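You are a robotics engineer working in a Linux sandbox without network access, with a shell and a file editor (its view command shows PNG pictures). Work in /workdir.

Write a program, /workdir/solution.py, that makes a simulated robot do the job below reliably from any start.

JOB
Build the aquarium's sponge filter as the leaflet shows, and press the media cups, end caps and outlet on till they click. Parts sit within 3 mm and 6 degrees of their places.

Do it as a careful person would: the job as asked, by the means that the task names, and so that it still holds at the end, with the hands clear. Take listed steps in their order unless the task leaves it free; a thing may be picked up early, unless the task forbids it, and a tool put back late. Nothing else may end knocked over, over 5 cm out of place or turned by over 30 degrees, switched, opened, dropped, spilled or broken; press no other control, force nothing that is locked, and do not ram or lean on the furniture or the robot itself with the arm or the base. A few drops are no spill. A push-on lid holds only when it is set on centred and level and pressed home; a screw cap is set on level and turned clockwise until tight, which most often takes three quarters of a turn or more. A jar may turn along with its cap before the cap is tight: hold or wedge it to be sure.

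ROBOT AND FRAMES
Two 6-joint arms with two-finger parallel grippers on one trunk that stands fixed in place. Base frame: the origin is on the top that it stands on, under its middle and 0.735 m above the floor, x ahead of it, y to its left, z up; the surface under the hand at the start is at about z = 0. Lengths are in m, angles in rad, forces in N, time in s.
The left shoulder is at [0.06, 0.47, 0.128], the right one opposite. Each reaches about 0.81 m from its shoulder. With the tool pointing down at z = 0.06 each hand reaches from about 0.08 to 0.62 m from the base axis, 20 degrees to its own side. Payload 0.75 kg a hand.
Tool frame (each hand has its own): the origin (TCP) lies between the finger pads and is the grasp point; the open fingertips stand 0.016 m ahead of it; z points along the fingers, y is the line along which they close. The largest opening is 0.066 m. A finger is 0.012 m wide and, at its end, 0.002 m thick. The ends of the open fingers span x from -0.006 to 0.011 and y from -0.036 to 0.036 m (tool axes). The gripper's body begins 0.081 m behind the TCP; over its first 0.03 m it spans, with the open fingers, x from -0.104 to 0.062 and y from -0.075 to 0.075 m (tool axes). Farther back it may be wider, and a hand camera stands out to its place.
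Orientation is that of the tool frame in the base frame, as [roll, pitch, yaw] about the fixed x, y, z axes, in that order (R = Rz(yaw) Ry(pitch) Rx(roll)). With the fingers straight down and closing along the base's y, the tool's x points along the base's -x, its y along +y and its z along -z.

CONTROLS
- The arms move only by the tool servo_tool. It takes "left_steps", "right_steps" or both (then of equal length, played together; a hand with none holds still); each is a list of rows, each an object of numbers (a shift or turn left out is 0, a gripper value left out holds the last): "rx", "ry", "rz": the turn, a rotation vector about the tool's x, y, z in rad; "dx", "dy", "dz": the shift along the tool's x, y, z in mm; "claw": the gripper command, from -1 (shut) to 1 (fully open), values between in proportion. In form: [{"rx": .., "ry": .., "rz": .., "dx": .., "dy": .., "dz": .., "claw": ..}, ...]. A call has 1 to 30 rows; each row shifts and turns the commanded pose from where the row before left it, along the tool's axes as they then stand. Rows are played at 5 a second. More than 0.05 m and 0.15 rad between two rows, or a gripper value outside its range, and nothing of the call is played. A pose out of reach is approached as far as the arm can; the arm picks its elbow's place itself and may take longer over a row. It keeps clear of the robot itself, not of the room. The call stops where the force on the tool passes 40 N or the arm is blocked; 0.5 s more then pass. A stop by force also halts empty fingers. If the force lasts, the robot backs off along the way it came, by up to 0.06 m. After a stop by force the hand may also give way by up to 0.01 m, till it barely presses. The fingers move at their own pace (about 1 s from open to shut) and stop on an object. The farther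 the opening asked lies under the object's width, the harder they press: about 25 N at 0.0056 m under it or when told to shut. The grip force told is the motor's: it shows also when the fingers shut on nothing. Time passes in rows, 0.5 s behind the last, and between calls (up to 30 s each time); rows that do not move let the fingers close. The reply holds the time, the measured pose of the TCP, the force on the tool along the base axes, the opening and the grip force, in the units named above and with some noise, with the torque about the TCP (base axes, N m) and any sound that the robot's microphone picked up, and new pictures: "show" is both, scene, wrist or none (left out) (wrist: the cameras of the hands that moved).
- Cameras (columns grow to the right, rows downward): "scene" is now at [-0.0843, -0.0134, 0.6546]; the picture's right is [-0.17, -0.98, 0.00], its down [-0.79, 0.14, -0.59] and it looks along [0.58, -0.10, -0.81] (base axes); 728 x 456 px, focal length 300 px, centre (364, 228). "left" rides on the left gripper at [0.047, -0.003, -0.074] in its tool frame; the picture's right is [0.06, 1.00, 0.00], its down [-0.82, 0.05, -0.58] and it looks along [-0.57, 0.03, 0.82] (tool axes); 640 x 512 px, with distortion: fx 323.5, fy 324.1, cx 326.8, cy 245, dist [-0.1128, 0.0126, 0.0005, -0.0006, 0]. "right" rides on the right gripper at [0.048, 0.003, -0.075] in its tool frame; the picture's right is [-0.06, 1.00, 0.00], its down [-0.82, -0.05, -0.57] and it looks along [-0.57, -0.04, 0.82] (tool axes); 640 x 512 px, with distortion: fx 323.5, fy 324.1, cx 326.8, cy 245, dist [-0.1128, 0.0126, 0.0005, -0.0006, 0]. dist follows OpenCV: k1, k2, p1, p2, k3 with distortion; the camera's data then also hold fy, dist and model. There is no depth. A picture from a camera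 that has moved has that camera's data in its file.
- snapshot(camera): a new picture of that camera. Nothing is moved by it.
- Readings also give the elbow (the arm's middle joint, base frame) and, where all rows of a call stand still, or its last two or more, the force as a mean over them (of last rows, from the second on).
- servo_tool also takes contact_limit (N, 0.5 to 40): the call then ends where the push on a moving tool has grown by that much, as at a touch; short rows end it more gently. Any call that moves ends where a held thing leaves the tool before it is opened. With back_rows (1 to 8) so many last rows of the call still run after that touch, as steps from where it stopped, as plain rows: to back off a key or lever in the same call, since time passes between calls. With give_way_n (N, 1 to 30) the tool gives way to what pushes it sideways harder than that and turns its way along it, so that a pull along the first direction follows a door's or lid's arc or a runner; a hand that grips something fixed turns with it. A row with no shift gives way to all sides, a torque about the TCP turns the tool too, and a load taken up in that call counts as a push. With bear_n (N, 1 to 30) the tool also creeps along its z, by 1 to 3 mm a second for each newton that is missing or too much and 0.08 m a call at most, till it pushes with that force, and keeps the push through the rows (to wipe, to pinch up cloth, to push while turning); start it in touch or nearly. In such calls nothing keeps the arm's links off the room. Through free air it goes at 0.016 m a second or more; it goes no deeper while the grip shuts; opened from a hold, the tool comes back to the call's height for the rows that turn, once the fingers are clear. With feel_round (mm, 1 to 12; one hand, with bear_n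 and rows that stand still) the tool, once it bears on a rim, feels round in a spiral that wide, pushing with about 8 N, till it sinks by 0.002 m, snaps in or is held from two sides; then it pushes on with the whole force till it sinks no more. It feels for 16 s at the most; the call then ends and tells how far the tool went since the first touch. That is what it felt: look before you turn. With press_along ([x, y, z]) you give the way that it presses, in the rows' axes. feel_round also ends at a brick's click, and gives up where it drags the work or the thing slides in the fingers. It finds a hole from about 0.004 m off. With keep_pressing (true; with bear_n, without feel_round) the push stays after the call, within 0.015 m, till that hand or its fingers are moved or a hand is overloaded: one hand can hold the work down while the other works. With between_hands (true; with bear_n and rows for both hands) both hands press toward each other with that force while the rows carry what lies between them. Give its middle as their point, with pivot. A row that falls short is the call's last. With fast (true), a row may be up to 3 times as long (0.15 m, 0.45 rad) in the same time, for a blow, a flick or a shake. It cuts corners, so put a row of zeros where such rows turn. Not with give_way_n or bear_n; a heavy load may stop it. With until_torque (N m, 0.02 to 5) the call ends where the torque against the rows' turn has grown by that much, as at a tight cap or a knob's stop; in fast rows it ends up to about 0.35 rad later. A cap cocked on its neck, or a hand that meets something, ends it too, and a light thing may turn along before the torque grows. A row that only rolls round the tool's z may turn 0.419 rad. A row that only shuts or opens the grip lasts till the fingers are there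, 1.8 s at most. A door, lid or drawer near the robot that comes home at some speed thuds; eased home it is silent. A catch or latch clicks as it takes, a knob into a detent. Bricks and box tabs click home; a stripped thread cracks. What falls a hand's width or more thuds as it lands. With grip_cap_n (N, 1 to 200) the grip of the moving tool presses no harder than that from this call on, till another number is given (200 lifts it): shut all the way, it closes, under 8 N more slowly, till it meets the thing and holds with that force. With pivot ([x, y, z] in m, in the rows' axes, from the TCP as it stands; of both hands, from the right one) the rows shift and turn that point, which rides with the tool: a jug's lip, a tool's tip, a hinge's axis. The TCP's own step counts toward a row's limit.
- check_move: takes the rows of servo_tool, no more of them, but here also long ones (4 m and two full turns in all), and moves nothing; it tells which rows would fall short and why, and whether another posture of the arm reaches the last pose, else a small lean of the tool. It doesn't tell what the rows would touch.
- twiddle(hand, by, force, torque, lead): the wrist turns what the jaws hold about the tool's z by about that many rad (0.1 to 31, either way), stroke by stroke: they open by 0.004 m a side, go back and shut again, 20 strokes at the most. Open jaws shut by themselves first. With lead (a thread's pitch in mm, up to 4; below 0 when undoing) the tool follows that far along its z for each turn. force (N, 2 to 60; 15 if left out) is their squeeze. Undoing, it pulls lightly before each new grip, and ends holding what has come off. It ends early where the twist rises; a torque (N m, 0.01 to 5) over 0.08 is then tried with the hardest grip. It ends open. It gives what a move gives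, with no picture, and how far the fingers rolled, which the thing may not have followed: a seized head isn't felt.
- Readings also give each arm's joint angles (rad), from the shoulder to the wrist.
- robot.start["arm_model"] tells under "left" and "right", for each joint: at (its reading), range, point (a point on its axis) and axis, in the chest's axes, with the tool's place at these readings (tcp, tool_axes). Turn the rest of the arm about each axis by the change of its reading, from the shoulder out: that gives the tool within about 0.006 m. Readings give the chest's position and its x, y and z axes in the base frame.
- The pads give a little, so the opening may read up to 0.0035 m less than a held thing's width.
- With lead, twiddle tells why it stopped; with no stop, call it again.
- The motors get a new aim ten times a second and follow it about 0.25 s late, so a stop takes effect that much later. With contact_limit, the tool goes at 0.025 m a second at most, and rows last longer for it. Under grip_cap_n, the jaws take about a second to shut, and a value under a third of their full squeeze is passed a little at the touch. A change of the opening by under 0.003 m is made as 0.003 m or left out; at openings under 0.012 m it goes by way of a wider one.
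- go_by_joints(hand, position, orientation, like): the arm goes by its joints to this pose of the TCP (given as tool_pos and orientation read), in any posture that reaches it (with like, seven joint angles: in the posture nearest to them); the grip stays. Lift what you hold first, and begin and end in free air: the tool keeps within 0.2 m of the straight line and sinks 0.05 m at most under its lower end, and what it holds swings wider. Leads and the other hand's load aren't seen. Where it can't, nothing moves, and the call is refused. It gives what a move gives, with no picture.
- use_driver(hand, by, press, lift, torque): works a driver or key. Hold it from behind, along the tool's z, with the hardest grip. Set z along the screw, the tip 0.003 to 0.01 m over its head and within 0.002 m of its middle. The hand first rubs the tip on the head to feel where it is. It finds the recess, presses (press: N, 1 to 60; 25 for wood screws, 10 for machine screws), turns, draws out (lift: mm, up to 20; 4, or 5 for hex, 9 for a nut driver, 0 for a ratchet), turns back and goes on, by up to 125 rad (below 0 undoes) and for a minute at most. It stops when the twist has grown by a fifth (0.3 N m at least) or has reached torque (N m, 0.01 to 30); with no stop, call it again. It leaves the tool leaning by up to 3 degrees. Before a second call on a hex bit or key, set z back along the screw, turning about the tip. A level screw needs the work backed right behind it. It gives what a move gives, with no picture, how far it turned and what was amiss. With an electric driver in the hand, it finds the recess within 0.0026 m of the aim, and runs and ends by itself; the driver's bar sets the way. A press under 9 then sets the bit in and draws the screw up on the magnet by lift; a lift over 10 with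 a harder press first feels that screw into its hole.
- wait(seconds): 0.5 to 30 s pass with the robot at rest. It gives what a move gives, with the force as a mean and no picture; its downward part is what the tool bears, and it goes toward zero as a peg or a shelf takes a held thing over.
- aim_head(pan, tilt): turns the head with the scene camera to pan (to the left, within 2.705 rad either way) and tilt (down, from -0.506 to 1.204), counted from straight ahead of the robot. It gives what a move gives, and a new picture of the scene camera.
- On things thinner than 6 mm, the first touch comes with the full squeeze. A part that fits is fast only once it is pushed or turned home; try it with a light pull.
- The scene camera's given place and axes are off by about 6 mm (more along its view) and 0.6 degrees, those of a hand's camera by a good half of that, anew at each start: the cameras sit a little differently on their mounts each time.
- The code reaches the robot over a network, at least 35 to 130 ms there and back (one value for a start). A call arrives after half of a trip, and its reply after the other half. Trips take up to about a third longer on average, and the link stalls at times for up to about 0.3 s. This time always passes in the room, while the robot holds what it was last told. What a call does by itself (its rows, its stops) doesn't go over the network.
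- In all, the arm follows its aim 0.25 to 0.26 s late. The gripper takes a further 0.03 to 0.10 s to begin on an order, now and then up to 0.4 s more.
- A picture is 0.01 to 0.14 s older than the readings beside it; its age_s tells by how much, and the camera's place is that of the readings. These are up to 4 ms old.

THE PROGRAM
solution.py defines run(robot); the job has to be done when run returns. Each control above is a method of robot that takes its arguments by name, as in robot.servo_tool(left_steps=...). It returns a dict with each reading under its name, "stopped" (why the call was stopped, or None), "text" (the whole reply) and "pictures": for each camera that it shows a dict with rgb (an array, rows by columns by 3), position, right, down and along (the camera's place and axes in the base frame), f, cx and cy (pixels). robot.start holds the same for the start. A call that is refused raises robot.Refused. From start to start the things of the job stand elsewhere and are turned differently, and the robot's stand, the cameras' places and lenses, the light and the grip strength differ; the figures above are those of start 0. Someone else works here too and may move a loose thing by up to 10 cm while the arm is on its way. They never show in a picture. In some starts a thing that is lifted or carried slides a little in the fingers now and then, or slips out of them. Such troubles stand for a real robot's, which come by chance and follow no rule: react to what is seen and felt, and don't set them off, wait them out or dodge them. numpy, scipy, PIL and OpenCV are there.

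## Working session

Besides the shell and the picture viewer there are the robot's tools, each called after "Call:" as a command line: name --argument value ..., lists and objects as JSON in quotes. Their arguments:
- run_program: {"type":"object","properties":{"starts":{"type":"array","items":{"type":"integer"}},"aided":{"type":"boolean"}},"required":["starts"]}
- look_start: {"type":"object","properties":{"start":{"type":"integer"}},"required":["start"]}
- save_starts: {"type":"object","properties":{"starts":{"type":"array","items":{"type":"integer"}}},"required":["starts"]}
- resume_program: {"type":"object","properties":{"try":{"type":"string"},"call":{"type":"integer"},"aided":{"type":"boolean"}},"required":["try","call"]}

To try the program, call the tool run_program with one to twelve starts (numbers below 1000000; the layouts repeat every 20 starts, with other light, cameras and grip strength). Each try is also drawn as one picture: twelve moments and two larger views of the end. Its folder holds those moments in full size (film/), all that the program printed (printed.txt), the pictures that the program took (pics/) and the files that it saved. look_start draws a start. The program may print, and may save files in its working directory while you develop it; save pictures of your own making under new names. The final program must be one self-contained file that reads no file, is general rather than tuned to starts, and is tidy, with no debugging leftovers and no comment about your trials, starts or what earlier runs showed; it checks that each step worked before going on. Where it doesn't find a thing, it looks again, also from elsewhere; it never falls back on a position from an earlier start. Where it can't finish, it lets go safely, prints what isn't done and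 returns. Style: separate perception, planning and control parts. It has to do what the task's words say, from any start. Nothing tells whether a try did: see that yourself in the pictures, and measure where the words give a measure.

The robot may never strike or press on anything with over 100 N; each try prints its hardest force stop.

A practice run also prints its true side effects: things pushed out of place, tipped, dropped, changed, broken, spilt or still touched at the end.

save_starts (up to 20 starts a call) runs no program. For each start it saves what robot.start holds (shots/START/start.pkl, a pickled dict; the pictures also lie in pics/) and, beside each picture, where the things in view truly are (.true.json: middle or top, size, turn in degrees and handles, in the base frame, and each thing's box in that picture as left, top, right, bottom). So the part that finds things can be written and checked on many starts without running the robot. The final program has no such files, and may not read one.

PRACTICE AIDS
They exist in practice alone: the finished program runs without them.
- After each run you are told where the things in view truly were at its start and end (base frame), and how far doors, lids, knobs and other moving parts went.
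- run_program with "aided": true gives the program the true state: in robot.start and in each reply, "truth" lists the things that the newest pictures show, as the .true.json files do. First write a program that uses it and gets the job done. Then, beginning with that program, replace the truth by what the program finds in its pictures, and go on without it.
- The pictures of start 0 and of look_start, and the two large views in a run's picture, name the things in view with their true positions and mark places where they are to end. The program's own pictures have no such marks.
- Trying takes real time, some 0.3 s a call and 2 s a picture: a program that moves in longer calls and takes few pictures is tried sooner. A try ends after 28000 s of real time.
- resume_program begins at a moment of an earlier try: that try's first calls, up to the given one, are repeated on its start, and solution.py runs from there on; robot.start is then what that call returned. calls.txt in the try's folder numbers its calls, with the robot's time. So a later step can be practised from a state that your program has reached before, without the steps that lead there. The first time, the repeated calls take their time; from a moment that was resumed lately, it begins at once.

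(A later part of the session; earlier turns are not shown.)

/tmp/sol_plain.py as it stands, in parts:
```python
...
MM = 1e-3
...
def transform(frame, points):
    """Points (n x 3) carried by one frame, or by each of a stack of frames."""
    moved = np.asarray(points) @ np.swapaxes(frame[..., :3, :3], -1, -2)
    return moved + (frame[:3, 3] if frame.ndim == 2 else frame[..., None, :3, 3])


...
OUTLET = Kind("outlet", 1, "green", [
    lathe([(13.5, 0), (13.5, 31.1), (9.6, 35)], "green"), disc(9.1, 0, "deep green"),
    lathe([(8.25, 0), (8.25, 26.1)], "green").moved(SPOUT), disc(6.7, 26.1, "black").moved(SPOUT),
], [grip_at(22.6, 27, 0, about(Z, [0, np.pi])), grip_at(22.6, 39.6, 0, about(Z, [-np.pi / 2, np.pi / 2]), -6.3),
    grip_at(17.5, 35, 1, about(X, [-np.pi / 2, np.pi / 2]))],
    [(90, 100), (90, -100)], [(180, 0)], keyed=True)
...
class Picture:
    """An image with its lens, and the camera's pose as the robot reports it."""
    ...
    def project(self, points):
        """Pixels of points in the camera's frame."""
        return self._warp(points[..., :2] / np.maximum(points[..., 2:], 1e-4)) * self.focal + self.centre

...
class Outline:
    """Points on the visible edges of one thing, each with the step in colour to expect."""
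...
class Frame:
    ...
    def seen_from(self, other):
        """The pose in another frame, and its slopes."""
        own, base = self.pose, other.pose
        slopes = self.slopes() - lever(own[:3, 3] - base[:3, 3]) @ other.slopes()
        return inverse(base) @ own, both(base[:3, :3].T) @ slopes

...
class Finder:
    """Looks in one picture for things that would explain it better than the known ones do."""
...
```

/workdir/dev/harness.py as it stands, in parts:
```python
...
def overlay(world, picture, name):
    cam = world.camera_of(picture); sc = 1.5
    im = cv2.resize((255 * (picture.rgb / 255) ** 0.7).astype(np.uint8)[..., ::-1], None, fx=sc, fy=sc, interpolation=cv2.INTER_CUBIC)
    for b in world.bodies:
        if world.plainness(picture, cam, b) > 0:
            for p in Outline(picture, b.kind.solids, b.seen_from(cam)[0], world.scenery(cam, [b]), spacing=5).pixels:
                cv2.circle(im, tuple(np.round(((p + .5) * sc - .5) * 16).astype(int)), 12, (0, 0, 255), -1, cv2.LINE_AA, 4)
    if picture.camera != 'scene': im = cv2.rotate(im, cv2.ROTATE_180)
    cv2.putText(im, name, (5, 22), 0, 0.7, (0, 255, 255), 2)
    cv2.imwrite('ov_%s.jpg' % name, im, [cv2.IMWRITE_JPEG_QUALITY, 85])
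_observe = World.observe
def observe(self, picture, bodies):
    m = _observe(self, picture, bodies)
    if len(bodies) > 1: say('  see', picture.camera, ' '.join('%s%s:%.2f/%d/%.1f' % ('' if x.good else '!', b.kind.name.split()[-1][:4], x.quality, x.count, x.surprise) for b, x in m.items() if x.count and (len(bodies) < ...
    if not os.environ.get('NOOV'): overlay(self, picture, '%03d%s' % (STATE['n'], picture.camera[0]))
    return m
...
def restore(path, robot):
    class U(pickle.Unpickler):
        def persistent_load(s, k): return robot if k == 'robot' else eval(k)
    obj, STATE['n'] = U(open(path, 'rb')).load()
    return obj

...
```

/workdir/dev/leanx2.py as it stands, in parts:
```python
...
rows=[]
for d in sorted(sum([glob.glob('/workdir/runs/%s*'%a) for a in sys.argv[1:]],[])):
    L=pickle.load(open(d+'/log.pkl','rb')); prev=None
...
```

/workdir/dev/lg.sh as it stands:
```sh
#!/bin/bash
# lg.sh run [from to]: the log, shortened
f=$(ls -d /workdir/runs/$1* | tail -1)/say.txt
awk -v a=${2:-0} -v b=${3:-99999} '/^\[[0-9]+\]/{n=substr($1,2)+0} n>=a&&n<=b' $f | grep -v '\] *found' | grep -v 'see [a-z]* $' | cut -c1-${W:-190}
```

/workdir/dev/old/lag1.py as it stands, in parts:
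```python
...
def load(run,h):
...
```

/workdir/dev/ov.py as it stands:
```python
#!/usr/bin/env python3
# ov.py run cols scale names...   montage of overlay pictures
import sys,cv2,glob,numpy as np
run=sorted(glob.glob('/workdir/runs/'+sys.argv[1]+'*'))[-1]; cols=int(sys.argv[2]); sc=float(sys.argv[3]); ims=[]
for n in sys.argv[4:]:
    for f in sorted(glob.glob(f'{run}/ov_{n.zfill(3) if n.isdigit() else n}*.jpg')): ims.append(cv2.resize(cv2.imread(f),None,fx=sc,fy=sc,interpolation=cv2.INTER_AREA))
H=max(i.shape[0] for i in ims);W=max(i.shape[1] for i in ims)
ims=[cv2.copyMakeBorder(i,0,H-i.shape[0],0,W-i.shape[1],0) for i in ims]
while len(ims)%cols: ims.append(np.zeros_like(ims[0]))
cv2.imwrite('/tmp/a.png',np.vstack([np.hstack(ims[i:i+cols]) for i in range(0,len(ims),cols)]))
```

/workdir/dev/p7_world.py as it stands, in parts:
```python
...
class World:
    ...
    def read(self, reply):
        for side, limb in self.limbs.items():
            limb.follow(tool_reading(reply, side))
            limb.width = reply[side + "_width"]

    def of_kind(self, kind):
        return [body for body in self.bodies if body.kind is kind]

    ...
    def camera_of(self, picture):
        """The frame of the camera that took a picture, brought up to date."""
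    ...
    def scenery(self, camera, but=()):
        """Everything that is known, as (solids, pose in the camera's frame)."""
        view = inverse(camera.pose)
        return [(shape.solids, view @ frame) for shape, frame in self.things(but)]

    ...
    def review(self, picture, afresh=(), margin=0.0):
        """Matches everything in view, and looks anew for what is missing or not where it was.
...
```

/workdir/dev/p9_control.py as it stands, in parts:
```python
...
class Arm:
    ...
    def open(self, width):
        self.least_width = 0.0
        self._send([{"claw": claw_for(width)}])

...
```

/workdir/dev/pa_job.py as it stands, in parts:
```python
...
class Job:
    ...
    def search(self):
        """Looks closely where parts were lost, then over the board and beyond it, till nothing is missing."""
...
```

View /workdir/runs/019_start47/film.png

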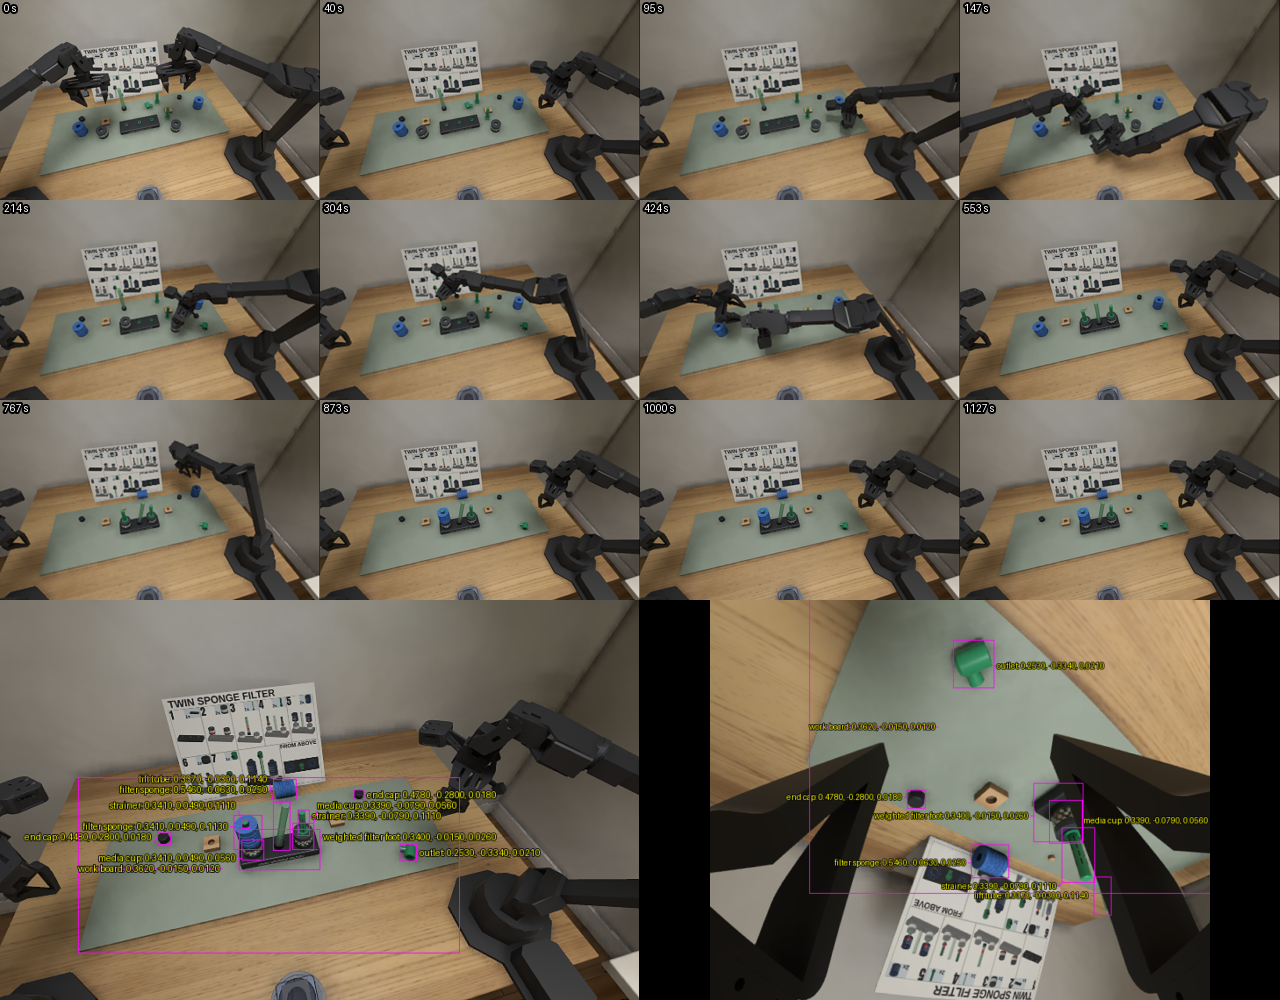

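```bash
cd /workdir/dev; W=210 ./lg.sh 019_start47 233 322 | grep -v 'glide\|lean' | head -70; python3 - <<'EOF'
import pickle
L=pickle.load(open('/workdir/runs/019_start47/log.pkl','rb'))
for n in (240,241,242,243):
    name,k,o=L[n-1]; print(n,name,len(k.get('left_steps',[])),o.get('left_tool_pos'),o.get('left_width'),o.get('heard'),o.get('time_s'))
print([t for t in L[275][2]['truth'] if t['name']=='leaflet'])
EOF
```

```text
[234]   see left spon:0.85/348/1.2 tube:0.94/89/3.9 cup:0.93/40/1.2 stra:0.93/34/1.0
[235]   see right spon:0.76/196/1.3 tube:0.82/183/2.6 cup:1.00/51/0.9 stra:0.92/144/1.3 stra:0.96/83/1.8
[235]    sight 2 [ 2.4 -2.  92.1 -1.  -0.6  0. ] sd [0.5 0.4 0.4 0.2 0.3 0.2] sponge [344, 47, 203] t1; sponge [389, -359, 39] t0; foot [340, -15, 26] t0
[237]   see left spon:0.84/350/2.6 tube:0.91/112/2.8 cup:0.91/28/0.4
[238]   see right spon:0.66/185/2.4 tube:0.81/184/1.7 stra:0.94/132/1.1 cup:1.00/51/0.4 stra:0.93/88/0.9
[238]    sight 2 [ 0.4 -1.3 81.6 -0.6 -0.3  0. ] sd [0.4 0.3 0.3 0.2 0.3 0.2] sponge [342, 48, 192] t0; sponge [389, -359, 39] t0; foot [340, -15, 26] t0
[242]    << servo_tool stopped in row 17 (left hand): the held thing left the tool; the commanded pose is now the measured one []
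[242] TROUBLE the left arm stopped in row 17 (left hand): the held thing left the tool; the commanded pose is now the measured one
[242] RECOVER sponge [545, -63, 26] t90; sponge [389, -359, 39] t0
[244] ROUND open 5 t 615.7 cpu 170
[248] SEARCH {'sponge': 1}
[252]   see left !bloc:0.46/60/0.9
[254]   see left !cap:0.00/10/0.0
[261]   see right !foot:0.69/145/11.1
[261]    refute right foot False 7173 misfit 0.41 share 0.46 [347. -16.  25.] foot [340, -15, 26] t0
[266]   see right spon:0.96/223/4.4
[268]   see right foot:0.96/77/4.8
[268] SEARCH {'sponge': 1}
[273]   see left foot:0.68/177/5.8 stra:0.92/126/4.1 stra:0.74/121/5.9
[273]    new spon [552. -61.  26.] t91 0.55/0.89  sponge [546, -63, 25] t90; sponge [389, -359, 39] t0
[276]   see right !spon:0.00/304/0.0
[276]    refute right sponge True 4215 misfit 0.98 share -0.94 [ 398. -361.   38.] sponge [546, -63, 25] t90; sponge [481, -384, 39] t0
[276]    new spon [ 490. -384.   39.] t0 0.89/0.97  sponge [546, -63, 25] t90; sponge [481, -384, 39] t0
[278]   see right spon:0.93/306/4.2
[278] TAKE spon right cost 1.1 slants 40 39 w 51  [ 490. -384.   39.] t0 sponge [546, -63, 25] t90; sponge [481, -384, 39] t0
[281]   see right spon:0.89/262/4.6
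[287]    grip 51 -> 0.0419 3.8
[289]   see right spon:0.76/343/0.4
[289]   in hand [-1.5  0.1 -4.4  0.4  0.6  0.4]
[293]   see right spon:0.74/344/0.3 tube:0.79/81/2.4 stra:1.00/15/1.7
[294]   see left tube:0.71/69/1.6 spon:0.83/171/2.0 cup:0.89/40/0.8 cup:0.96/34/1.5 stra:0.79/142/1.6 stra:0.78/12/0.2
[294]    sight 2 [-3.6  0.8 90.1  0.7  0.3  0. ] sd [0.4 0.4 0.4 0.2 0.2 0.5] sponge [546, -63, 25] t90; sponge [338, 50, 200] t1; foot [340, -15, 26] t0
[299]   see right spon:0.75/342/0.2 tube:0.68/80/2.2 stra:1.00/16/1.5
[300]   see left spon:0.86/175/1.2 tube:0.74/60/0.9 stra:0.83/127/1.0 cup:0.90/39/0.4 cup:0.97/34/1.0 !stra:0.00/10/0.0
[300]    sight 2 [ 0.3 -0.1 84.3 -0.  -0.1  0. ] sd [0.4 0.4 0.4 0.2 0.2 0.4] sponge [546, -63, 25] t90; sponge [342, 48, 194] t0; foot [340, -15, 26] t0
[308] CHECK spon click False home True [-0.6  0.4  2.  -0.2 -0.2  0. ] sponge [546, -63, 25] t90; sponge [341, 49, 113] t0; foot [340, -15, 26] t0
[308] ROUND open 4 t 818.4 cpu 238
[314] TROUBLE there is no way to take a sponge
[314] ROUND open 4 t 852.3 cpu 263
[320]   see right !boar:0.33/140/0.9 bloc:0.71/69/5.4
[320] TROUBLE there is no way to take a sponge
[320] ROUND open 4 t 892.9 cpu 288
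240 servo_tool 10 [0.3404, 0.0529, 0.1944] 0.0382 None 605.0
241 servo_tool 5 [0.3394, 0.0558, 0.1918] 0.0382 None 606.6
242 servo_tool 19 [0.3383, 0.0539, 0.1272] 0.022 None 611.7
243 servo_tool 1 [0.3379, 0.0535, 0.1274] 0.0645 None 613.1
[{'name': 'leaflet', 'centre': [0.665, 0.011, 0.133], 'size': [0.42, 0.193, 0.265], 'yaw': -90.0, 'tilt': 0, 'foot_top_z': [0.0, 0.265]}]
```

```bash
cd /workdir/dev; W=160 ./lg.sh 019_start47 219 243 | grep -v ' see '; python3 - <<'EOF'
import pickle
L=pickle.load(open('/workdir/runs/019_start47/log.pkl','rb'))
for n in range(224,244):
    name,k,o=L[n-1]; print(n,name,o.get('left_width'),o.get('left_grip_force'),o.get('left_ft_force'),[(t['name'][-6:],t['centre'],t['tilt']) for t in o.get('truth',[]) if t['name'] in('filter sponge','strainer','lift tube') and t['centre'][1]>-0.07] if n>237 else '')
EOF
python3 ov.py 019_start47 2 0.7 237 238
```

```text
[220] TAKE spon left cost 0.2 slants 30 30 w 51  [372. 270.  39.] t0 sponge [368, 270, 39] t0; sponge [389, -359, 39] t0
[228]    grip 51 -> 0.0403 6.6
[230]   in hand [ 1.4  0.7 -2.8 -1.3 -0.4  0.7]
[235]    sight 2 [ 2.4 -2.  92.1 -1.  -0.6  0. ] sd [0.5 0.4 0.4 0.2 0.3 0.2] sponge [344, 47, 203] t1; sponge [389, -359, 39] t0; foot [340, -15, 26] t0
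[236]      glide  [-0.  -0.9 81.3 -0.1 -0.3  0. ] F [7.2, -9.0, 3.7] w 0.0382
[238]    sight 2 [ 0.4 -1.3 81.6 -0.6 -0.3  0. ] sd [0.4 0.3 0.3 0.2 0.3 0.2] sponge [342, 48, 192] t0; sponge [389, -359, 39] t0; foot [340, -15, 26] t0
[239]      glide  [-0.1 -0.8 78.1  0.   0.3  0. ] F [4.8, -7.1, 4.4] w 0.0382
[240]      glide  [ 1.5 -2.7 68.2 -0.   0.8  0. ] F [3.9, -4.6, 8.9] w 0.0382
[241]      lean 4 [ 0.   0.9 65.5  0.3 -0.1  0. ] F [0.0, 0.2, 6.3] w 0.0382
[242]    << servo_tool stopped in row 17 (left hand): the held thing left the tool; the commanded pose is now the measured one []
[242] TROUBLE the left arm stopped in row 17 (left hand): the held thing left the tool; the commanded pose is now the measured one
[242] RECOVER sponge [545, -63, 26] t90; sponge [389, -359, 39] t0
224 snapshot None None None 
225 servo_tool 0.066 0.1 [2.9, -2.1, 4.0] 
226 servo_tool 0.0472 7.5 [-0.9, 1.8, 2.0] 
227 servo_tool 0.0445 2.4 [-1.0, 1.9, 2.4] 
228 servo_tool 0.0403 6.6 [-1.8, 1.3, 1.7] 
229 servo_tool 0.0384 5.9 [-0.2, 0.9, -5.6] 
230 snapshot None None None 
231 servo_tool 0.0384 5.9 [9.4, -10.9, 5.5] 
232 servo_tool 0.0384 6.2 [1.4, -0.6, 5.0] 
233 servo_tool 0.0384 6.1 [-0.3, -0.1, 2.9] 
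234 snapshot None None None 
235 snapshot None None None 
236 servo_tool 0.0382 5.8 [7.2, -9.0, 3.7] 
237 snapshot None None None 
238 snapshot None None None [('rainer', [0.341, 0.049, 0.111], 0), ('sponge', [0.342, 0.048, 0.192], 0), ('t tube', [0.339, -0.015, 0.113], 0)]
239 servo_tool 0.0382 6.2 [4.8, -7.1, 4.4] [('rainer', [0.341, 0.049, 0.111], 0), ('sponge', [0.343, 0.048, 0.189], 1), ('t tube', [0.339, -0.015, 0.113], 0)]
240 servo_tool 0.0382 5.1 [3.9, -4.6, 8.9] [('rainer', [0.341, 0.049, 0.111], 0), ('sponge', [0.344, 0.047, 0.183], 2), ('t tube', [0.339, -0.015, 0.113], 0)]
241 servo_tool 0.0382 4.9 [0.0, 0.2, 6.3] [('rainer', [0.341, 0.049, 0.111], 1), ('sponge', [0.343, 0.05, 0.183], 2), ('t tube', [0.339, -0.015, 0.113], 0)]
242 servo_tool 0.022 0.0 [0.6, -1.0, 0.7] [('rainer', [0.341, 0.049, 0.111], 0), ('sponge', [0.545, -0.063, 0.026], 90), ('t tube', [0.336, -0.03, 0.114], 12)]
243 servo_tool 0.0645 0.0 [2.6, -3.1, 1.1] [('rainer', [0.341, 0.049, 0.111], 0), ('sponge', [0.546, -0.063, 0.025], 90), ('t tube', [0.336, -0.03, 0.114], 12)]
```

View /tmp/a.png

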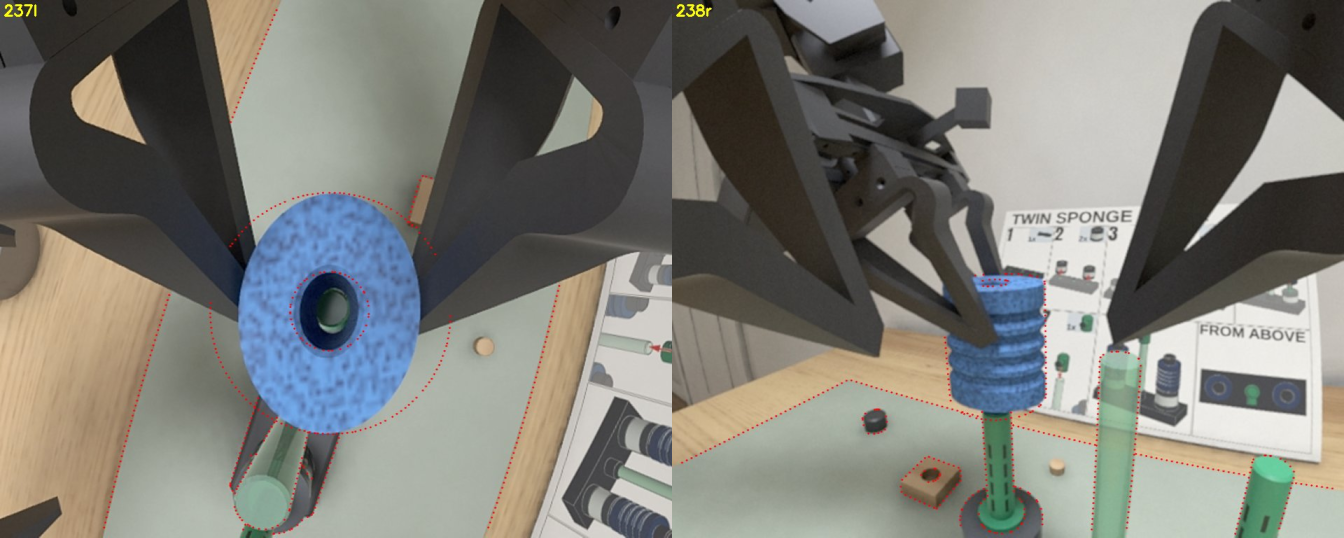

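```bash
cd /workdir/dev; export W=170; echo 40; ./lg.sh 019_start40 14 32 | grep -v 'glide\|lean'| head -24; echo 44; ./lg.sh 019_start44 16 28 | grep -v 'glide\|lean'; echo 51;  ./lg.sh 019_start51 153 160 | grep -v 'glide\|lean'; echo 49; ./lg.sh 019_start49 172 192 | grep -v 'glide\|lean'; echo 43; ./lg.sh 019_start43 18 34 | grep -v 'glide\|lean'
```

```text
40
[16] TAKE outl right cost 2.5 slants 6 10 w 39 relay [ 477. -125.   20.] t92 outlet [476, -123, 21] t90
[19]    new outl [ 475. -125.   17.] t81 0.76/0.67  outlet [476, -123, 21] t90
[19] TROUBLE the outlet is not where it was
[19] RECOVER outlet [476, -123, 21] t90
[21] ROUND open 10 t 88.3 cpu 40
[26]   see right outl:0.75/41/4.1
[28]   see right outl:0.57/156/4.3
[28] TAKE outl right cost 2.9 slants 20 10 w 39 relay [ 477. -125.   19.] t74 outlet [476, -123, 21] t90
[30]   see right !outl:0.39/186/3.6
[30]    refute right outlet False 1725 misfit 0.30 share 0.70 [ 477. -125.   19.] outlet [476, -123, 21] t90
[30]    new outl [ 476. -126.   19.] t92 0.57/0.56  outlet [476, -123, 21] t90
[30] TROUBLE the outlet is not where it was
[30] RECOVER outlet [476, -123, 21] t90
[32] ROUND open 10 t 148.1 cpu 78
44
[16] TAKE outl right cost 2.4 slants 7 14 w 39 relay [419. -76.  20.] t95 outlet [415, -78, 21] t90
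[19]   see right outl:0.67/167/5.2
[19]    new outl [419. -76.  21.] t86 0.80/0.78  outlet [415, -78, 21] t90
[22] TROUBLE the outlet is not where it was
[22] RECOVER outlet [415, -78, 21] t90
[24] ROUND open 10 t 91.8 cpu 39
51
[153] TAKE stra left cost 1.4 slants 39 39 w 15  [329. 113.  52.] t0 strainer [330, 115, 52] t0; strainer [336, 48, 111] t0
[155]   see left foot:0.76/140/5.7 tube:0.66/113/4.1 cup:0.81/86/4.4 stra:0.68/83/4.4
[157]   see left foot:0.85/165/5.0 !stra:0.40/29/2.6 !cup:0.49/11/3.0
[157]    refute left strainer True 122 misfit 0.88 share 0.00 [338.  48. 112.] strainer [330, 115, 52] t0; strainer [336, 48, 111] t0
[159]    grip 16 -> 0.0144 27.1
49
[173]   see right stra:0.99/215/5.1 stra:0.99/111/4.7
[173] TAKE stra right cost 3.5 slants 44 50 w 15  [311.  66.  21.] t94 strainer [337, 2, 111] t0; strainer [311, 64, 20] t95
[176]   see right foot:0.97/185/4.4 stra:0.89/165/4.7
[182]    grip 16 -> 0.0146 27.0
[184]   see right tube:0.80/142/0.8 stra:0.86/146/1.2
[184]   in hand [ 0.1 -0.6 -2.1  0.3  0.2  0.5]
[184] TROUBLE there is no free way for the right arm
[184] RECOVER strainer [337, 2, 111] t0; strainer [311, 63, 48] t95
43
[21]   see left !outl:0.49/26/1.3
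[23]    grip 50 -> 0.0482 25.7
[25]   see left cup:0.80/141/4.2
[25]   in hand [-0.3  0.1  3.9 -0.3  1.4 -0.9]
[26]    << servo_tool stopped in row 9 (left hand): the held thing left the tool; the commanded pose is now the measured one []
[26] TROUBLE the left arm stopped in row 9 (left hand): the held thing left the tool; the commanded pose is now the measured one
[26] RECOVER cup [484, 288, 32] t0; cup [299, -45, 32] t0
[28] ROUND open 10 t 76.6 cpu 27
[30] SEARCH {'media cup': 1}
[32]   see right foot:0.81/357/4.7
```

```bash
cd /workdir/dev; cat crop.py | head -30; python3 - <<'EOF'
import cv2,numpy as np,glob
ims=[]
for r,c in (('019_start40',19),('019_start40',30),('019_start44',19),('019_start44',22),('019_start51',157),('019_start49',184)):
    f=glob.glob('/workdir/runs/%s/ov_%03d*.jpg'%(r,c))[0]; im=cv2.imread(f); ims.append(cv2.resize(im,(560,448),interpolation=cv2.INTER_AREA))
cv2.imwrite('/tmp/a.png',np.vstack([np.hstack(ims[:3]),np.hstack(ims[3:])]))
EOF
```

```text
#!/usr/bin/env python3
# crop.py run cols size name:cx,cy,half ...   crops of overlays (coordinates in overlay px)
import sys,cv2,glob,numpy as np
run=sorted(glob.glob('/workdir/runs/'+sys.argv[1]+'*'))[-1]; cols=int(sys.argv[2]); S=int(sys.argv[3]); ims=[]
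for a in sys.argv[4:]:
    n,c=a.split(':'); x,y,h=map(int,c.split(','))
    im=cv2.imread(sorted(glob.glob(f'{run}/ov_{n.zfill(3)}*.jpg'))[0]); im=cv2.copyMakeBorder(im,h,h,h,h,0)
    im=cv2.resize(im[y:y+2*h,x:x+2*h],(S,S),interpolation=cv2.INTER_CUBIC); cv2.putText(im,n,(5,22),0,0.7,(0,255,255),2); ims.append(im)
while len(ims)%cols: ims.append(np.zeros_like(ims[0]))
cv2.imwrite('/tmp/a.png',np.vstack([np.hstack(ims[i:i+cols]) for i in range(0,len(ims),cols)]))
```

View /tmp/a.png

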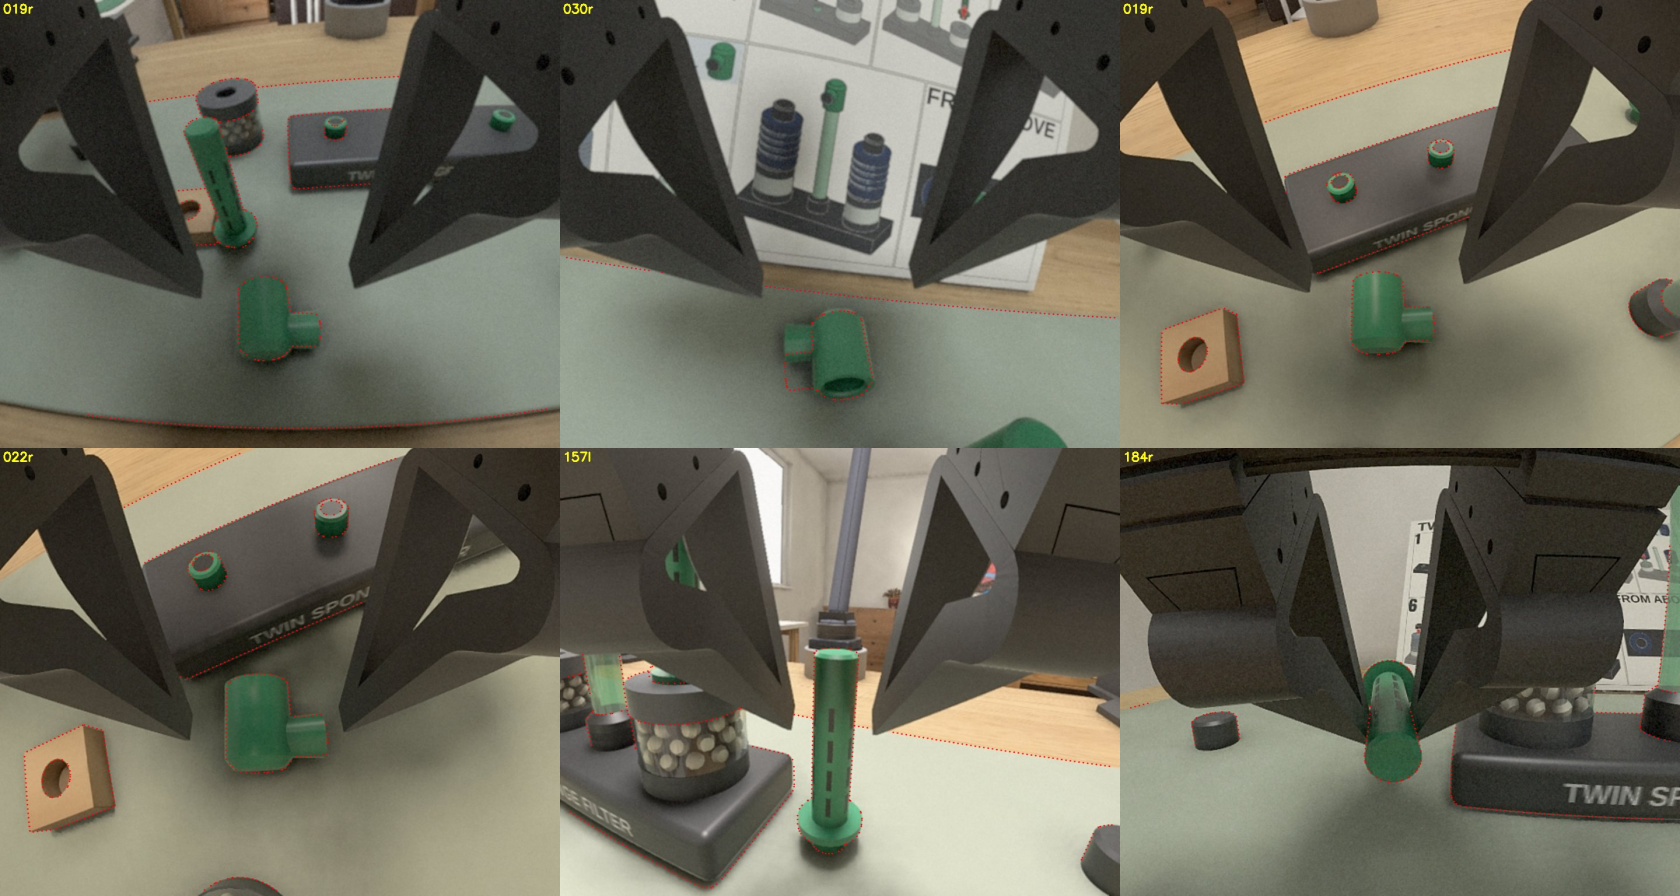

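```bash
cd /workdir/dev; cat off.py mkw.py | head -70; ls ../runs/019_start40 | head; ls ../runs/019_start40/pics | head -8; ls ../runs/019_start40/pics | wc -l; du -sh ../runs; df -h /workdir | tail -1
```

```text
import os; os.environ['OPENBLAS_NUM_THREADS']='1'
import glob
for f in sorted(glob.glob('/workdir/dev/p[0-9a-z]_*.py'))+['/workdir/dev/harness.py']: exec(compile(open(f).read(),f,'exec'))
os.makedirs('/tmp/w',exist_ok=True); os.chdir('/tmp/w'); os.environ['NOOV']='1'
def start_of(i):
    s=pickle.load(open(f'/workdir/shots/{i}/start.pkl','rb')); s['truth']=json.load(open(f'/workdir/shots/{i}/pics/000_scene.true.json'))['things']; return s
exec(open('/workdir/dev/off.py').read())
for i in map(int,sys.argv[1:]):
    s=start_of(i); w=World(s); P={c:Picture(c,s['pictures'][c]) for c in ('scene','left','right')}
    for c in ('left','right'): w.calibrate(P[c])
    w.review(P['scene'])
    for c in ('left','right'): w.observe(P[c],w.bodies)
    for c in ('left','right'): w.review(P[c],[b for b in w.bodies if not upright(b.pose) or b.kind is OUTLET])
    checkpoint(w,'w%d'%i)
    for c in P: overlay(w,P[c],'%03d%s'%(i,c[0]))
    o=w.of_kind(OUTLET)[0]; ct=transform(o.pose,OUTLET.centre)
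    print(i,'outlet',ct*1000,'axis',o.pose[:3,2],'spout',-o.pose[:3,0],'low',transform(o.pose,OUTLET.points)[:,2].min()*1000,[t['yaw'] for t in s['truth'] if t['name']=='outlet'])
calls.txt
ck_adv_117.pkl
ck_adv_12.pkl
ck_adv_153.pkl
ck_adv_188.pkl
ck_adv_21.pkl
ck_adv_222.pkl
ck_adv_255.pkl
ck_adv_288.pkl
ck_adv_32.pkl
000_left.json
000_left.png
000_right.json
000_right.png
000_scene.json
000_scene.png
004_scene.json
004_scene.png
268
2.2G	../runs
/dev/vda        252G  4.0G   78G   5% /
```

```bash
cd /workdir/dev; cat > rep.py <<'EOF'
# offline replay of a recorded run's perception:  w, pic = at(run, call)  (world just before that snapshot)
exec(open('/workdir/dev/off.py').read())
from PIL import Image
class Rec:
    def __init__(s, run):
        s.dir = sorted(glob.glob('/workdir/runs/%s*' % run))[-1]; s.L = pickle.load(open(s.dir + '/log.pkl', 'rb'))
        s.first = min(int(f.split('_')[-1][:-4]) for f in glob.glob(s.dir + '/ck_adv_*.pkl'))
        s.off = int(open(s.dir + '/calls.txt').read().strip().split('\n')[-1].split()[0].strip('.:')) - len(s.L)
    def pic(s, n):
        name, k, o = s.L[n - 1 - s.off]; c = k['camera']; d = dict(o['pictures'][c])
        fs = sorted(glob.glob(s.dir + '/pics/*_%s.png' % c)); own = [i + 1 + s.off for i, x in enumerate(s.L) if x[0] == 'snapshot' and x[1]['camera'] == c]
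        d['rgb'] = np.array(Image.open(fs[len(fs) - len(own) + own.index(n)]).convert('RGB')); STATE['truth'] = o.get('truth'); return Picture(c, d)
    def at(s, n, ck=None, quiet=True):
        ck = ck or max(k for k in (int(f.split('_')[-1][:-4]) for f in glob.glob(s.dir + '/ck_adv_*.pkl')) if k < n)
        j = restore(s.dir + '/ck_adv_%d.pkl' % ck, None); w = j.world
        for i in range(ck + 1, n):
            name, k, o = s.L[i - 1 - s.off]; STATE['n'] = i
            if name == 'snapshot': w.observe(s.pic(i), w.bodies)
            else: w.read(o)
        STATE['n'] = n
        return j, s.pic(n)
def say(*a): builtins.print('[%d]' % STATE['n'], *a)
def show(w, p, name='x'): overlay(w, p, name); return cv2.imread('ov_%s.jpg' % name)
def desc(kind, f): return '%s c%s ax%s x%s' % (kind.name, (transform(f, kind.centre) / MM).round(1), f[:3, 2].round(2), f[:3, 0].round(2))
EOF
cat > /tmp/t2.py <<'EOF'
exec(open('/workdir/dev/rep.py').read())
_s=Finder._sighting
def sg(f,kind,rest,leaning):
    s=_s(f,kind,rest,leaning)
    if s: print('   ',desc(kind,rest),'->',desc(kind,s.frame),'q%.2f g%.0f s%.2f'%s[3:])
    return s
Finder._sighting=sg
for run,n in (('019_start40',19),('019_start40',30),('019_start44',19)):
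    j,p=Rec(run).at(n); w=j.world; o=w.of_kind(OUTLET)[0]; print(run,n,desc(OUTLET,o.pose)); w.review(p,[o]); print('END',desc(OUTLET,o.pose))
EOF
python3 /tmp/t2.py 2>&1 | cut -c1-220
```

```text
[14]   see scene 
[16]   see right 
019_start40 19 outlet c[ 476.5 -124.6   20.4] ax[ 1.    0.07 -0.04] x[ 0.07 -0.99  0.12]
[19]   see right 
    outlet c[ 479.2 -128.1   26.5] ax[0. 0. 1.] x[-0.95 -0.31  0.  ] -> outlet c[ 480.6 -129.6   26.5] ax[0. 0. 1.] x[-0.96 -0.29  0.  ] q0.30 g923 s0.66
    outlet c[ 476.5 -125.4   26.5] ax[0. 0. 1.] x[0.91 0.41 0.  ] -> outlet c[ 481.2 -129.5   26.5] ax[ 0. -0.  1.] x[ 0.94  0.34 -0.  ] q0.27 g933 s0.63
    outlet c[ 477.3 -123.7   26.5] ax[0. 0. 1.] x[-0.44 -0.9   0.  ] -> outlet c[ 477.7 -121.8   26.4] ax[ 0. -0.  1.] x[-0.4  -0.91 -0.  ] q0.23 g952 s0.65
    outlet c[ 481.4 -129.8   26.5] ax[0. 0. 1.] x[-0.99  0.15  0.  ] -> outlet c[ 480.1 -132.2   26.3] ax[-0.  0.  1.] x[-0.99  0.13 -0.  ] q0.30 g931 s0.65
    outlet c[ 471.3 -132.6   26.5] ax[0. 0. 1.] x[-0.86 -0.51  0.  ] -> outlet c[ 479.9 -127.5   26.5] ax[0. 0. 1.] x[-0.87 -0.49  0.  ] q0.28 g959 s0.68
    outlet c[ 474.4 -125.    20.8] ax[-1.    0.02  0.  ] x[-0.02 -0.98  0.17] -> outlet c[ 473.1 -125.1   19.1] ax[-1.   -0.07  0.02] x[ 0.07 -0.95  0.31] q0.33 g905 s0.58
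    outlet c[ 480.7 -126.7   20.8] ax[0.55 0.83 0.  ] x[-0.82  0.54  0.17] -> outlet c[ 476.8 -127.5   18.1] ax[0.66 0.74 0.1 ] x[-0.75  0.64  0.16] q0.26 g952 s0.60
    outlet c[ 470.8 -129.    20.8] ax[ 0.32 -0.95  0.  ] x[0.93 0.32 0.17] -> outlet c[ 475.2 -127.1   22.8] ax[ 0.29 -0.92  0.25] x[0.94 0.32 0.09] q0.39 g1043 s0.62
    outlet c[ 484.9 -129.3   20.8] ax[ 0.86 -0.52  0.  ] x[0.51 0.84 0.17] -> outlet c[ 485.7 -126.6   18.9] ax[ 0.83 -0.55 -0.08] x[0.55 0.81 0.18] q0.17 g614 s0.36
    outlet c[ 471.8 -143.    20.8] ax[ 0.86 -0.52  0.  ] x[0.51 0.84 0.17] -> outlet c[ 475.5 -139.3   22.3] ax[ 0.98 -0.15  0.14] x[0.14 0.98 0.1 ] q0.24 g749 s0.45
    outlet c[ 475.9 -126.    21.1] ax[0.99 0.14 0.  ] x[ 0.14 -0.98  0.17] -> outlet c[ 475.4 -125.2   18.1] ax[0.99 0.11 0.1 ] x[ 0.07 -0.95  0.3 ] q0.62 g1218 s0.75
    outlet c[ 474.8 -126.5   21.1] ax[-0.36  0.93  0.  ] x[0.92 0.36 0.17] -> outlet c[ 476.  -125.7   21. ] ax[-0.38  0.91 -0.16] x[0.91 0.4  0.12] q0.33 g938 s0.59
    outlet c[ 479.4 -131.2   21.1] ax[-0.59 -0.81  0.  ] x[-0.79  0.58  0.17] -> outlet c[ 476.9 -127.8   22.6] ax[-0.56 -0.82 -0.15] x[-0.82  0.53  0.2 ] q0.23 g876 s0.53
    outlet c[ 466.4 -139.5   21.1] ax[-0.96 -0.28  0.  ] x[-0.28  0.95  0.17] -> outlet c[ 471.6 -138.4   16.3] ax[-0.99 -0.11 -0.06] x[-0.11  0.99  0.12] q0.35 g801 s0.54
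    outlet c[ 466.5 -137.2   21.1] ax[-0.93  0.36  0.  ] x[0.36 0.92 0.17] -> outlet c[ 472.9 -138.4   20.4] ax[-0.98  0.13  0.13] x[0.16 0.96 0.21] q0.24 g786 s0.52
    outlet c[ 485.  -133.7   26.5] ax[ 0. -0. -1.] x[-0.9   0.43 -0.  ] -> outlet c[ 477.8 -134.7   18.1] ax[ 0.04 -0.1  -0.99] x[-0.92  0.39 -0.07] q0.26 g751 s0.56
    outlet c[ 480.8 -132.8   26.5] ax[ 0. -0. -1.] x[-0.12  0.99 -0.  ] -> outlet c[ 480.1 -137.7   26.1] ax[ 0.28 -0.01 -0.96] x[-0.16  0.99 -0.05] q0.23 g675 s0.40
    outlet c[ 477.  -131.    26.5] ax[-0. -0. -1.] x[ 0.93  0.36 -0.  ] -> outlet c[ 475.9 -129.5   30.7] ax[ 0.12 -0.05 -0.99] x[0.9  0.43 0.09] q0.24 g798 s0.55
    outlet c[ 482.3 -129.8   26.5] ax[ 0.  0. -1.] x[-0.56 -0.83 -0.  ] -> outlet c[ 478.8 -126.3   22.9] ax[ 0.02 -0.04 -1.  ] x[-0.49 -0.87  0.02] q0.23 g852 s0.58
    outlet c[ 475.4 -122.6   26.5] ax[-0.  0. -1.] x[ 0.98 -0.2  -0.  ] -> outlet c[ 476.3 -130.4   28. ] ax[ 0.04 -0.03 -1.  ] x[ 0.99 -0.15  0.04] q0.25 g737 s0.52
END outlet c[ 476.2 -125.    19.9] ax[0.99 0.09 0.06] x[ 0.07 -0.96  0.26]
[24]   see scene 
[26]   see right 
[28]   see right outl:0.50/165/4.7 stra:0.76/90/4.1
019_start40 30 outlet c[ 477.1 -124.8   19.2] ax[0.97 0.11 0.21] x[ 0.05 -0.96  0.28]
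[30]   see right !outl:0.47/178/4.3
    outlet c[ 474.1 -123.7   26.5] ax[0. 0. 1.] x[ 0.17 -0.99  0.  ] -> outlet c[ 472.8 -122.1   27. ] ax[ 0. -0.  1.] x[ 0.05 -1.   -0.  ] q0.31 g1126 s0.62
    outlet c[ 472.3 -128.9   26.5] ax[0. 0. 1.] x[ 0.98 -0.21  0.  ] -> outlet c[ 467.6 -127.1   26.5] ax[-0.  0.  1.] x[ 0.97 -0.26  0.  ] q0.25 g921 s0.55
    outlet c[ 471.  -129.8   26.5] ax[0. 0. 1.] x[-0.89 -0.45  0.  ] -> outlet c[ 477.3 -128.7   26.6] ax[-0.  0.  1.] x[-0.8 -0.6  0. ] q0.22 g872 s0.49
    outlet c[ 476.3 -133.    26.5] ax[0. 0. 1.] x[-0.83  0.55  0.  ] -> outlet c[ 478.3 -131.1   26.8] ax[0. 0. 1.] x[-0.86  0.51  0.  ] q0.23 g865 s0.52
    outlet c[ 485.2 -127.6   26.5] ax[0. 0. 1.] x[ 0.65 -0.76  0.  ] -> outlet c[ 480.6 -126.5   26.4] ax[ 0. -0.  1.] x[ 0.69 -0.72 -0.  ] q0.13 g638 s0.42
    outlet c[ 481.5 -131.    20.8] ax[0.92 0.38 0.  ] x[-0.38  0.91  0.17] -> outlet c[ 478.1 -138.5   18.8] ax[ 1.    0.06 -0.04] x[-0.05  0.98  0.17] q0.45 g974 s0.56
    outlet c[ 474.4 -125.8   20.8] ax[-0.23 -0.97  0.  ] x[ 0.96 -0.23  0.17] -> outlet c[ 476.4 -123.6   21.4] ax[-0.08 -0.98  0.16] x[ 0.95 -0.03  0.3 ] q0.32 g1052 s0.60
    outlet c[ 473.3 -127.4   20.8] ax[-0.85 -0.53  0.  ] x[ 0.52 -0.83  0.17] -> outlet c[ 473.9 -131.4   21.9] ax[-0.86 -0.5   0.06] x[ 0.5  -0.86  0.02] q0.26 g901 s0.49
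    outlet c[ 478.7 -124.8   20.8] ax[-0.9   0.43  0.  ] x[-0.42 -0.89  0.17] -> outlet c[ 478.3 -125.5   17.6] ax[-0.97  0.21  0.09] x[-0.22 -0.97 -0.06] q0.33 g1097 s0.63
    outlet c[ 477.  -125.2   21.1] ax[0.99 0.14 0.  ] x[ 0.14 -0.98  0.17] -> outlet c[ 477.5 -125.2   19.1] ax[ 1.    0.06 -0.04] x[ 0.06 -0.99  0.08] q0.53 g1291 s0.73
    outlet c[ 469.  -126.    21.1] ax[-0.5   0.87  0.  ] x[0.85 0.49 0.17] -> outlet c[ 476.1 -126.    18. ] ax[-0.45  0.89 -0.04] x[ 0.89  0.45 -0.01] q0.31 g1036 s0.59
    outlet c[ 481.4 -123.4   21.1] ax[ 0.34 -0.94  0.  ] x[-0.93 -0.33  0.17] -> outlet c[ 475.7 -122.8   20.8] ax[ 0.21 -0.98  0.02] x[-0.92 -0.19  0.34] q0.25 g899 s0.51
    outlet c[ 476.3 -127.8   21.1] ax[-0.61 -0.79  0.  ] x[-0.78  0.6   0.17] -> outlet c[ 479.5 -125.1   24.9] ax[-0.45 -0.88 -0.16] x[-0.87  0.39  0.29] q0.33 g1058 s0.61
    outlet c[ 477.5 -125.8   26.5] ax[ 0.  0. -1.] x[-0.34 -0.94 -0.  ] -> outlet c[ 471.7 -123.2   28.7] ax[ 0.05 -0.16 -0.99] x[-0.43 -0.9   0.12] q0.28 g954 s0.51
    outlet c[ 467.6 -129.4   26.5] ax[-0. -0. -1.] x[ 0.64  0.77 -0.  ] -> outlet c[ 467.5 -133.2   24.8] ax[-0.03 -0.02 -1.  ] x[ 0.72  0.7  -0.04] q0.21 g730 s0.39
    outlet c[ 477.3 -129.2   26.5] ax[ 0. -0. -1.] x[-0.98  0.19 -0.  ] -> outlet c[ 478.3 -131.2   23.8] ax[-0.09 -0.1  -0.99] x[-0.99  0.14  0.07] q0.29 g814 s0.54
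    outlet c[ 470.5 -120.1   26.5] ax[-0.  0. -1.] x[ 0.97 -0.26 -0.  ] -> outlet c[ 465.7 -123.    25.4] ax[ 0.17 -0.1  -0.98] x[ 0.87 -0.46  0.19] q0.12 g573 s0.32
END outlet c[ 477.1 -124.8   19.2] ax[0.97 0.11 0.21] x[ 0.05 -0.96  0.28]
[14]   see scene 
[16]   see right 
019_start44 19 outlet c[419.2 -75.4  20.9] ax[ 0.95 -0.31 -0.03] x[-0.3  -0.94  0.14]
[19]   see right 
    outlet c[418.2 -81.5  26.5] ax[0. 0. 1.] x[-1.   -0.03  0.  ] -> outlet c[422.7 -77.   26.5] ax[0. 0. 1.] x[-1.   -0.07  0.  ] q0.18 g924 s0.68
    outlet c[425.5 -77.1  26.5] ax[0. 0. 1.] x[0.29 0.96 0.  ] -> outlet c[422.7 -72.7  26.4] ax[0. 0. 1.] x[ 0.21  0.98 -0.  ] q0.19 g666 s0.47
    outlet c[417.7 -78.7  26.5] ax[0. 0. 1.] x[0.93 0.36 0.  ] -> outlet c[421.3 -81.9  26.5] ax[ 0. -0.  1.] x[ 0.98  0.18 -0.  ] q0.23 g912 s0.65
    outlet c[424.1 -73.   26.5] ax[0. 0. 1.] x[-0.31 -0.95  0.  ] -> outlet c[427.  -77.4  26.3] ax[0. 0. 1.] x[-0.39 -0.92  0.  ] q0.38 g986 s0.68
    outlet c[411.9 -85.2  26.5] ax[0. 0. 1.] x[-0.26  0.97  0.  ] -> outlet c[416.5 -86.5  26.5] ax[0. 0. 1.] x[-0.25  0.97 -0.  ] q0.22 g606 s0.43
    outlet c[413.5 -77.3  20.7] ax[-1.   -0.04  0.  ] x[ 0.04 -0.98  0.17] -> outlet c[417.  -74.7  22.7] ax[-0.93  0.3   0.22] x[-0.3  -0.95 -0.  ] q0.46 g938 s0.61
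    outlet c[420.9 -81.7  20.7] ax[0.9  0.43 0.  ] x[-0.42  0.89  0.17] -> outlet c[421.4 -78.9  20.4] ax[ 0.9   0.43 -0.02] x[-0.43  0.9   0.05] q0.21 g1010 s0.63
    outlet c[415.  -77.8  20.7] ax[-0.62 -0.78  0.  ] x[ 0.77 -0.61  0.17] -> outlet c[420.7 -74.8  21.1] ax[-0.51 -0.86  0.04] x[ 0.86 -0.5   0.06] q0.31 g1074 s0.68
    outlet c[423.3 -79.1  20.7] ax[-0.34  0.94  0.  ] x[-0.93 -0.33  0.17] -> outlet c[422.4 -76.6  22.2] ax[-0.32  0.89  0.31] x[-0.9  -0.39  0.19] q0.23 g1012 s0.62
    outlet c[418.6 -75.6  21.1] ax[-0.12  0.99  0.  ] x[0.98 0.12 0.17] -> outlet c[419.6 -75.3  26.7] ax[ 0.12  0.99 -0.08] x[ 0.95 -0.09  0.29] q0.31 g1020 s0.60
    outlet c[418.2 -75.1  21.1] ax[ 1.   -0.03  0.  ] x[-0.03 -0.98  0.17] -> outlet c[419.3 -75.5  20.5] ax[ 0.96 -0.29  0.07] x[-0.3  -0.94  0.19] q0.77 g1311 s0.80
    outlet c[419.4 -83.9  21.1] ax[-0.85 -0.53  0.  ] x[-0.52  0.83  0.17] -> outlet c[419.8 -80.6  21.6] ax[-0.9  -0.42  0.06] x[-0.4   0.89  0.23] q0.21 g1005 s0.63
    outlet c[407.7 -85.   21.1] ax[-0.04  1.    0.  ] x[0.98 0.04 0.17] -> outlet c[407. -84.  21.] ax[-0.23  0.97 -0.04] x[0.96 0.24 0.13] q0.18 g661 s0.46
    outlet c[423.4 -74.1  26.5] ax[ 0.  0. -1.] x[-0.97 -0.23 -0.  ] -> outlet c[422.7 -74.2  25.9] ax[-0.14  0.05 -0.99] x[-0.94 -0.31  0.12] q0.18 g689 s0.51
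    outlet c[418.9 -70.9  26.5] ax[-0.  0. -1.] x[ 0.99 -0.15 -0.  ] -> outlet c[418.8 -76.5  27. ] ax[ 0.15 -0.01 -0.99] x[ 0.95 -0.26  0.14] q0.18 g753 s0.55
    outlet c[423.3 -75.5  26.5] ax[ 0.  0. -1.] x[-0.41 -0.91 -0.  ] -> outlet c[422.3 -75.   25.7] ax[ 0.26 -0.31 -0.92] x[-0.35 -0.91  0.21] q0.41 g1064 s0.64
    outlet c[424.  -79.5  26.5] ax[ 0. -0. -1.] x[-0.3   0.95 -0.  ] -> outlet c[421.1 -81.1  27.8] ax[-0.01  0.13 -0.99] x[-0.21  0.97  0.13] q0.17 g749 s0.51
    outlet c[412.3 -81.6  26.5] ax[ 0. -0. -1.] x[-0.14  0.99 -0.  ] -> outlet c[414.9 -86.1  21.2] ax[-0.08 -0.18 -0.98] x[-0.2   0.97 -0.16] q0.14 g471 s0.37
END outlet c[419.3 -75.3  21.1] ax[ 0.95 -0.31 -0.02] x[-0.3  -0.94  0.15]
```

```bash
cd /workdir/dev; cat > /tmp/t3.py <<'EOF'
exec(open('/workdir/dev/rep.py').read())
def crop(p,cam,kind,frame,others,half=42,S=420):
    c=p.project(transform(frame,kind.centre)); x,y=np.round(c).astype(int)-half
    im=np.pad((255*(p.rgb/255)**0.8).astype(np.uint8),((half*2,half*2),(half*2,half*2),(0,0)))[y+2*half:y+4*half,x+2*half:x+4*half,::-1]; sc=S/(2*half)
    im=cv2.resize(im,(S,S),interpolation=cv2.INTER_CUBIC); raw=im.copy()
    o=Outline(p,kind.solids,frame,others); like,off=o.search(3); wt=(like*np.exp(-.5*(off/.7)**2)).max(1)
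    for q,g in zip(o.pixels,wt): cv2.circle(im,tuple(np.round((q-(x,y)+.5)*sc-.5).astype(int)),2,(0,0,255) if g<.25 else (0,255,255) if g<.5 else (255,255,255),-1)
    return np.vstack([raw,im])
ims=[]
for run,n in (('019_start40',19),('019_start40',30),('019_start44',19),('019_start44',22)):
    j,p=Rec(run).at(n); w=j.world; o=w.of_kind(OUTLET)[0]; w.review(p,[o]); cam=w.camera_of(p)
    ims.append(crop(p,cam,OUTLET,o.seen_from(cam)[0],w.scenery(cam,[o]),half=60))
cv2.imwrite('/tmp/a.png',np.hstack(ims))
EOF
python3 /tmp/t3.py >/dev/null
```

```text
(no output)
```

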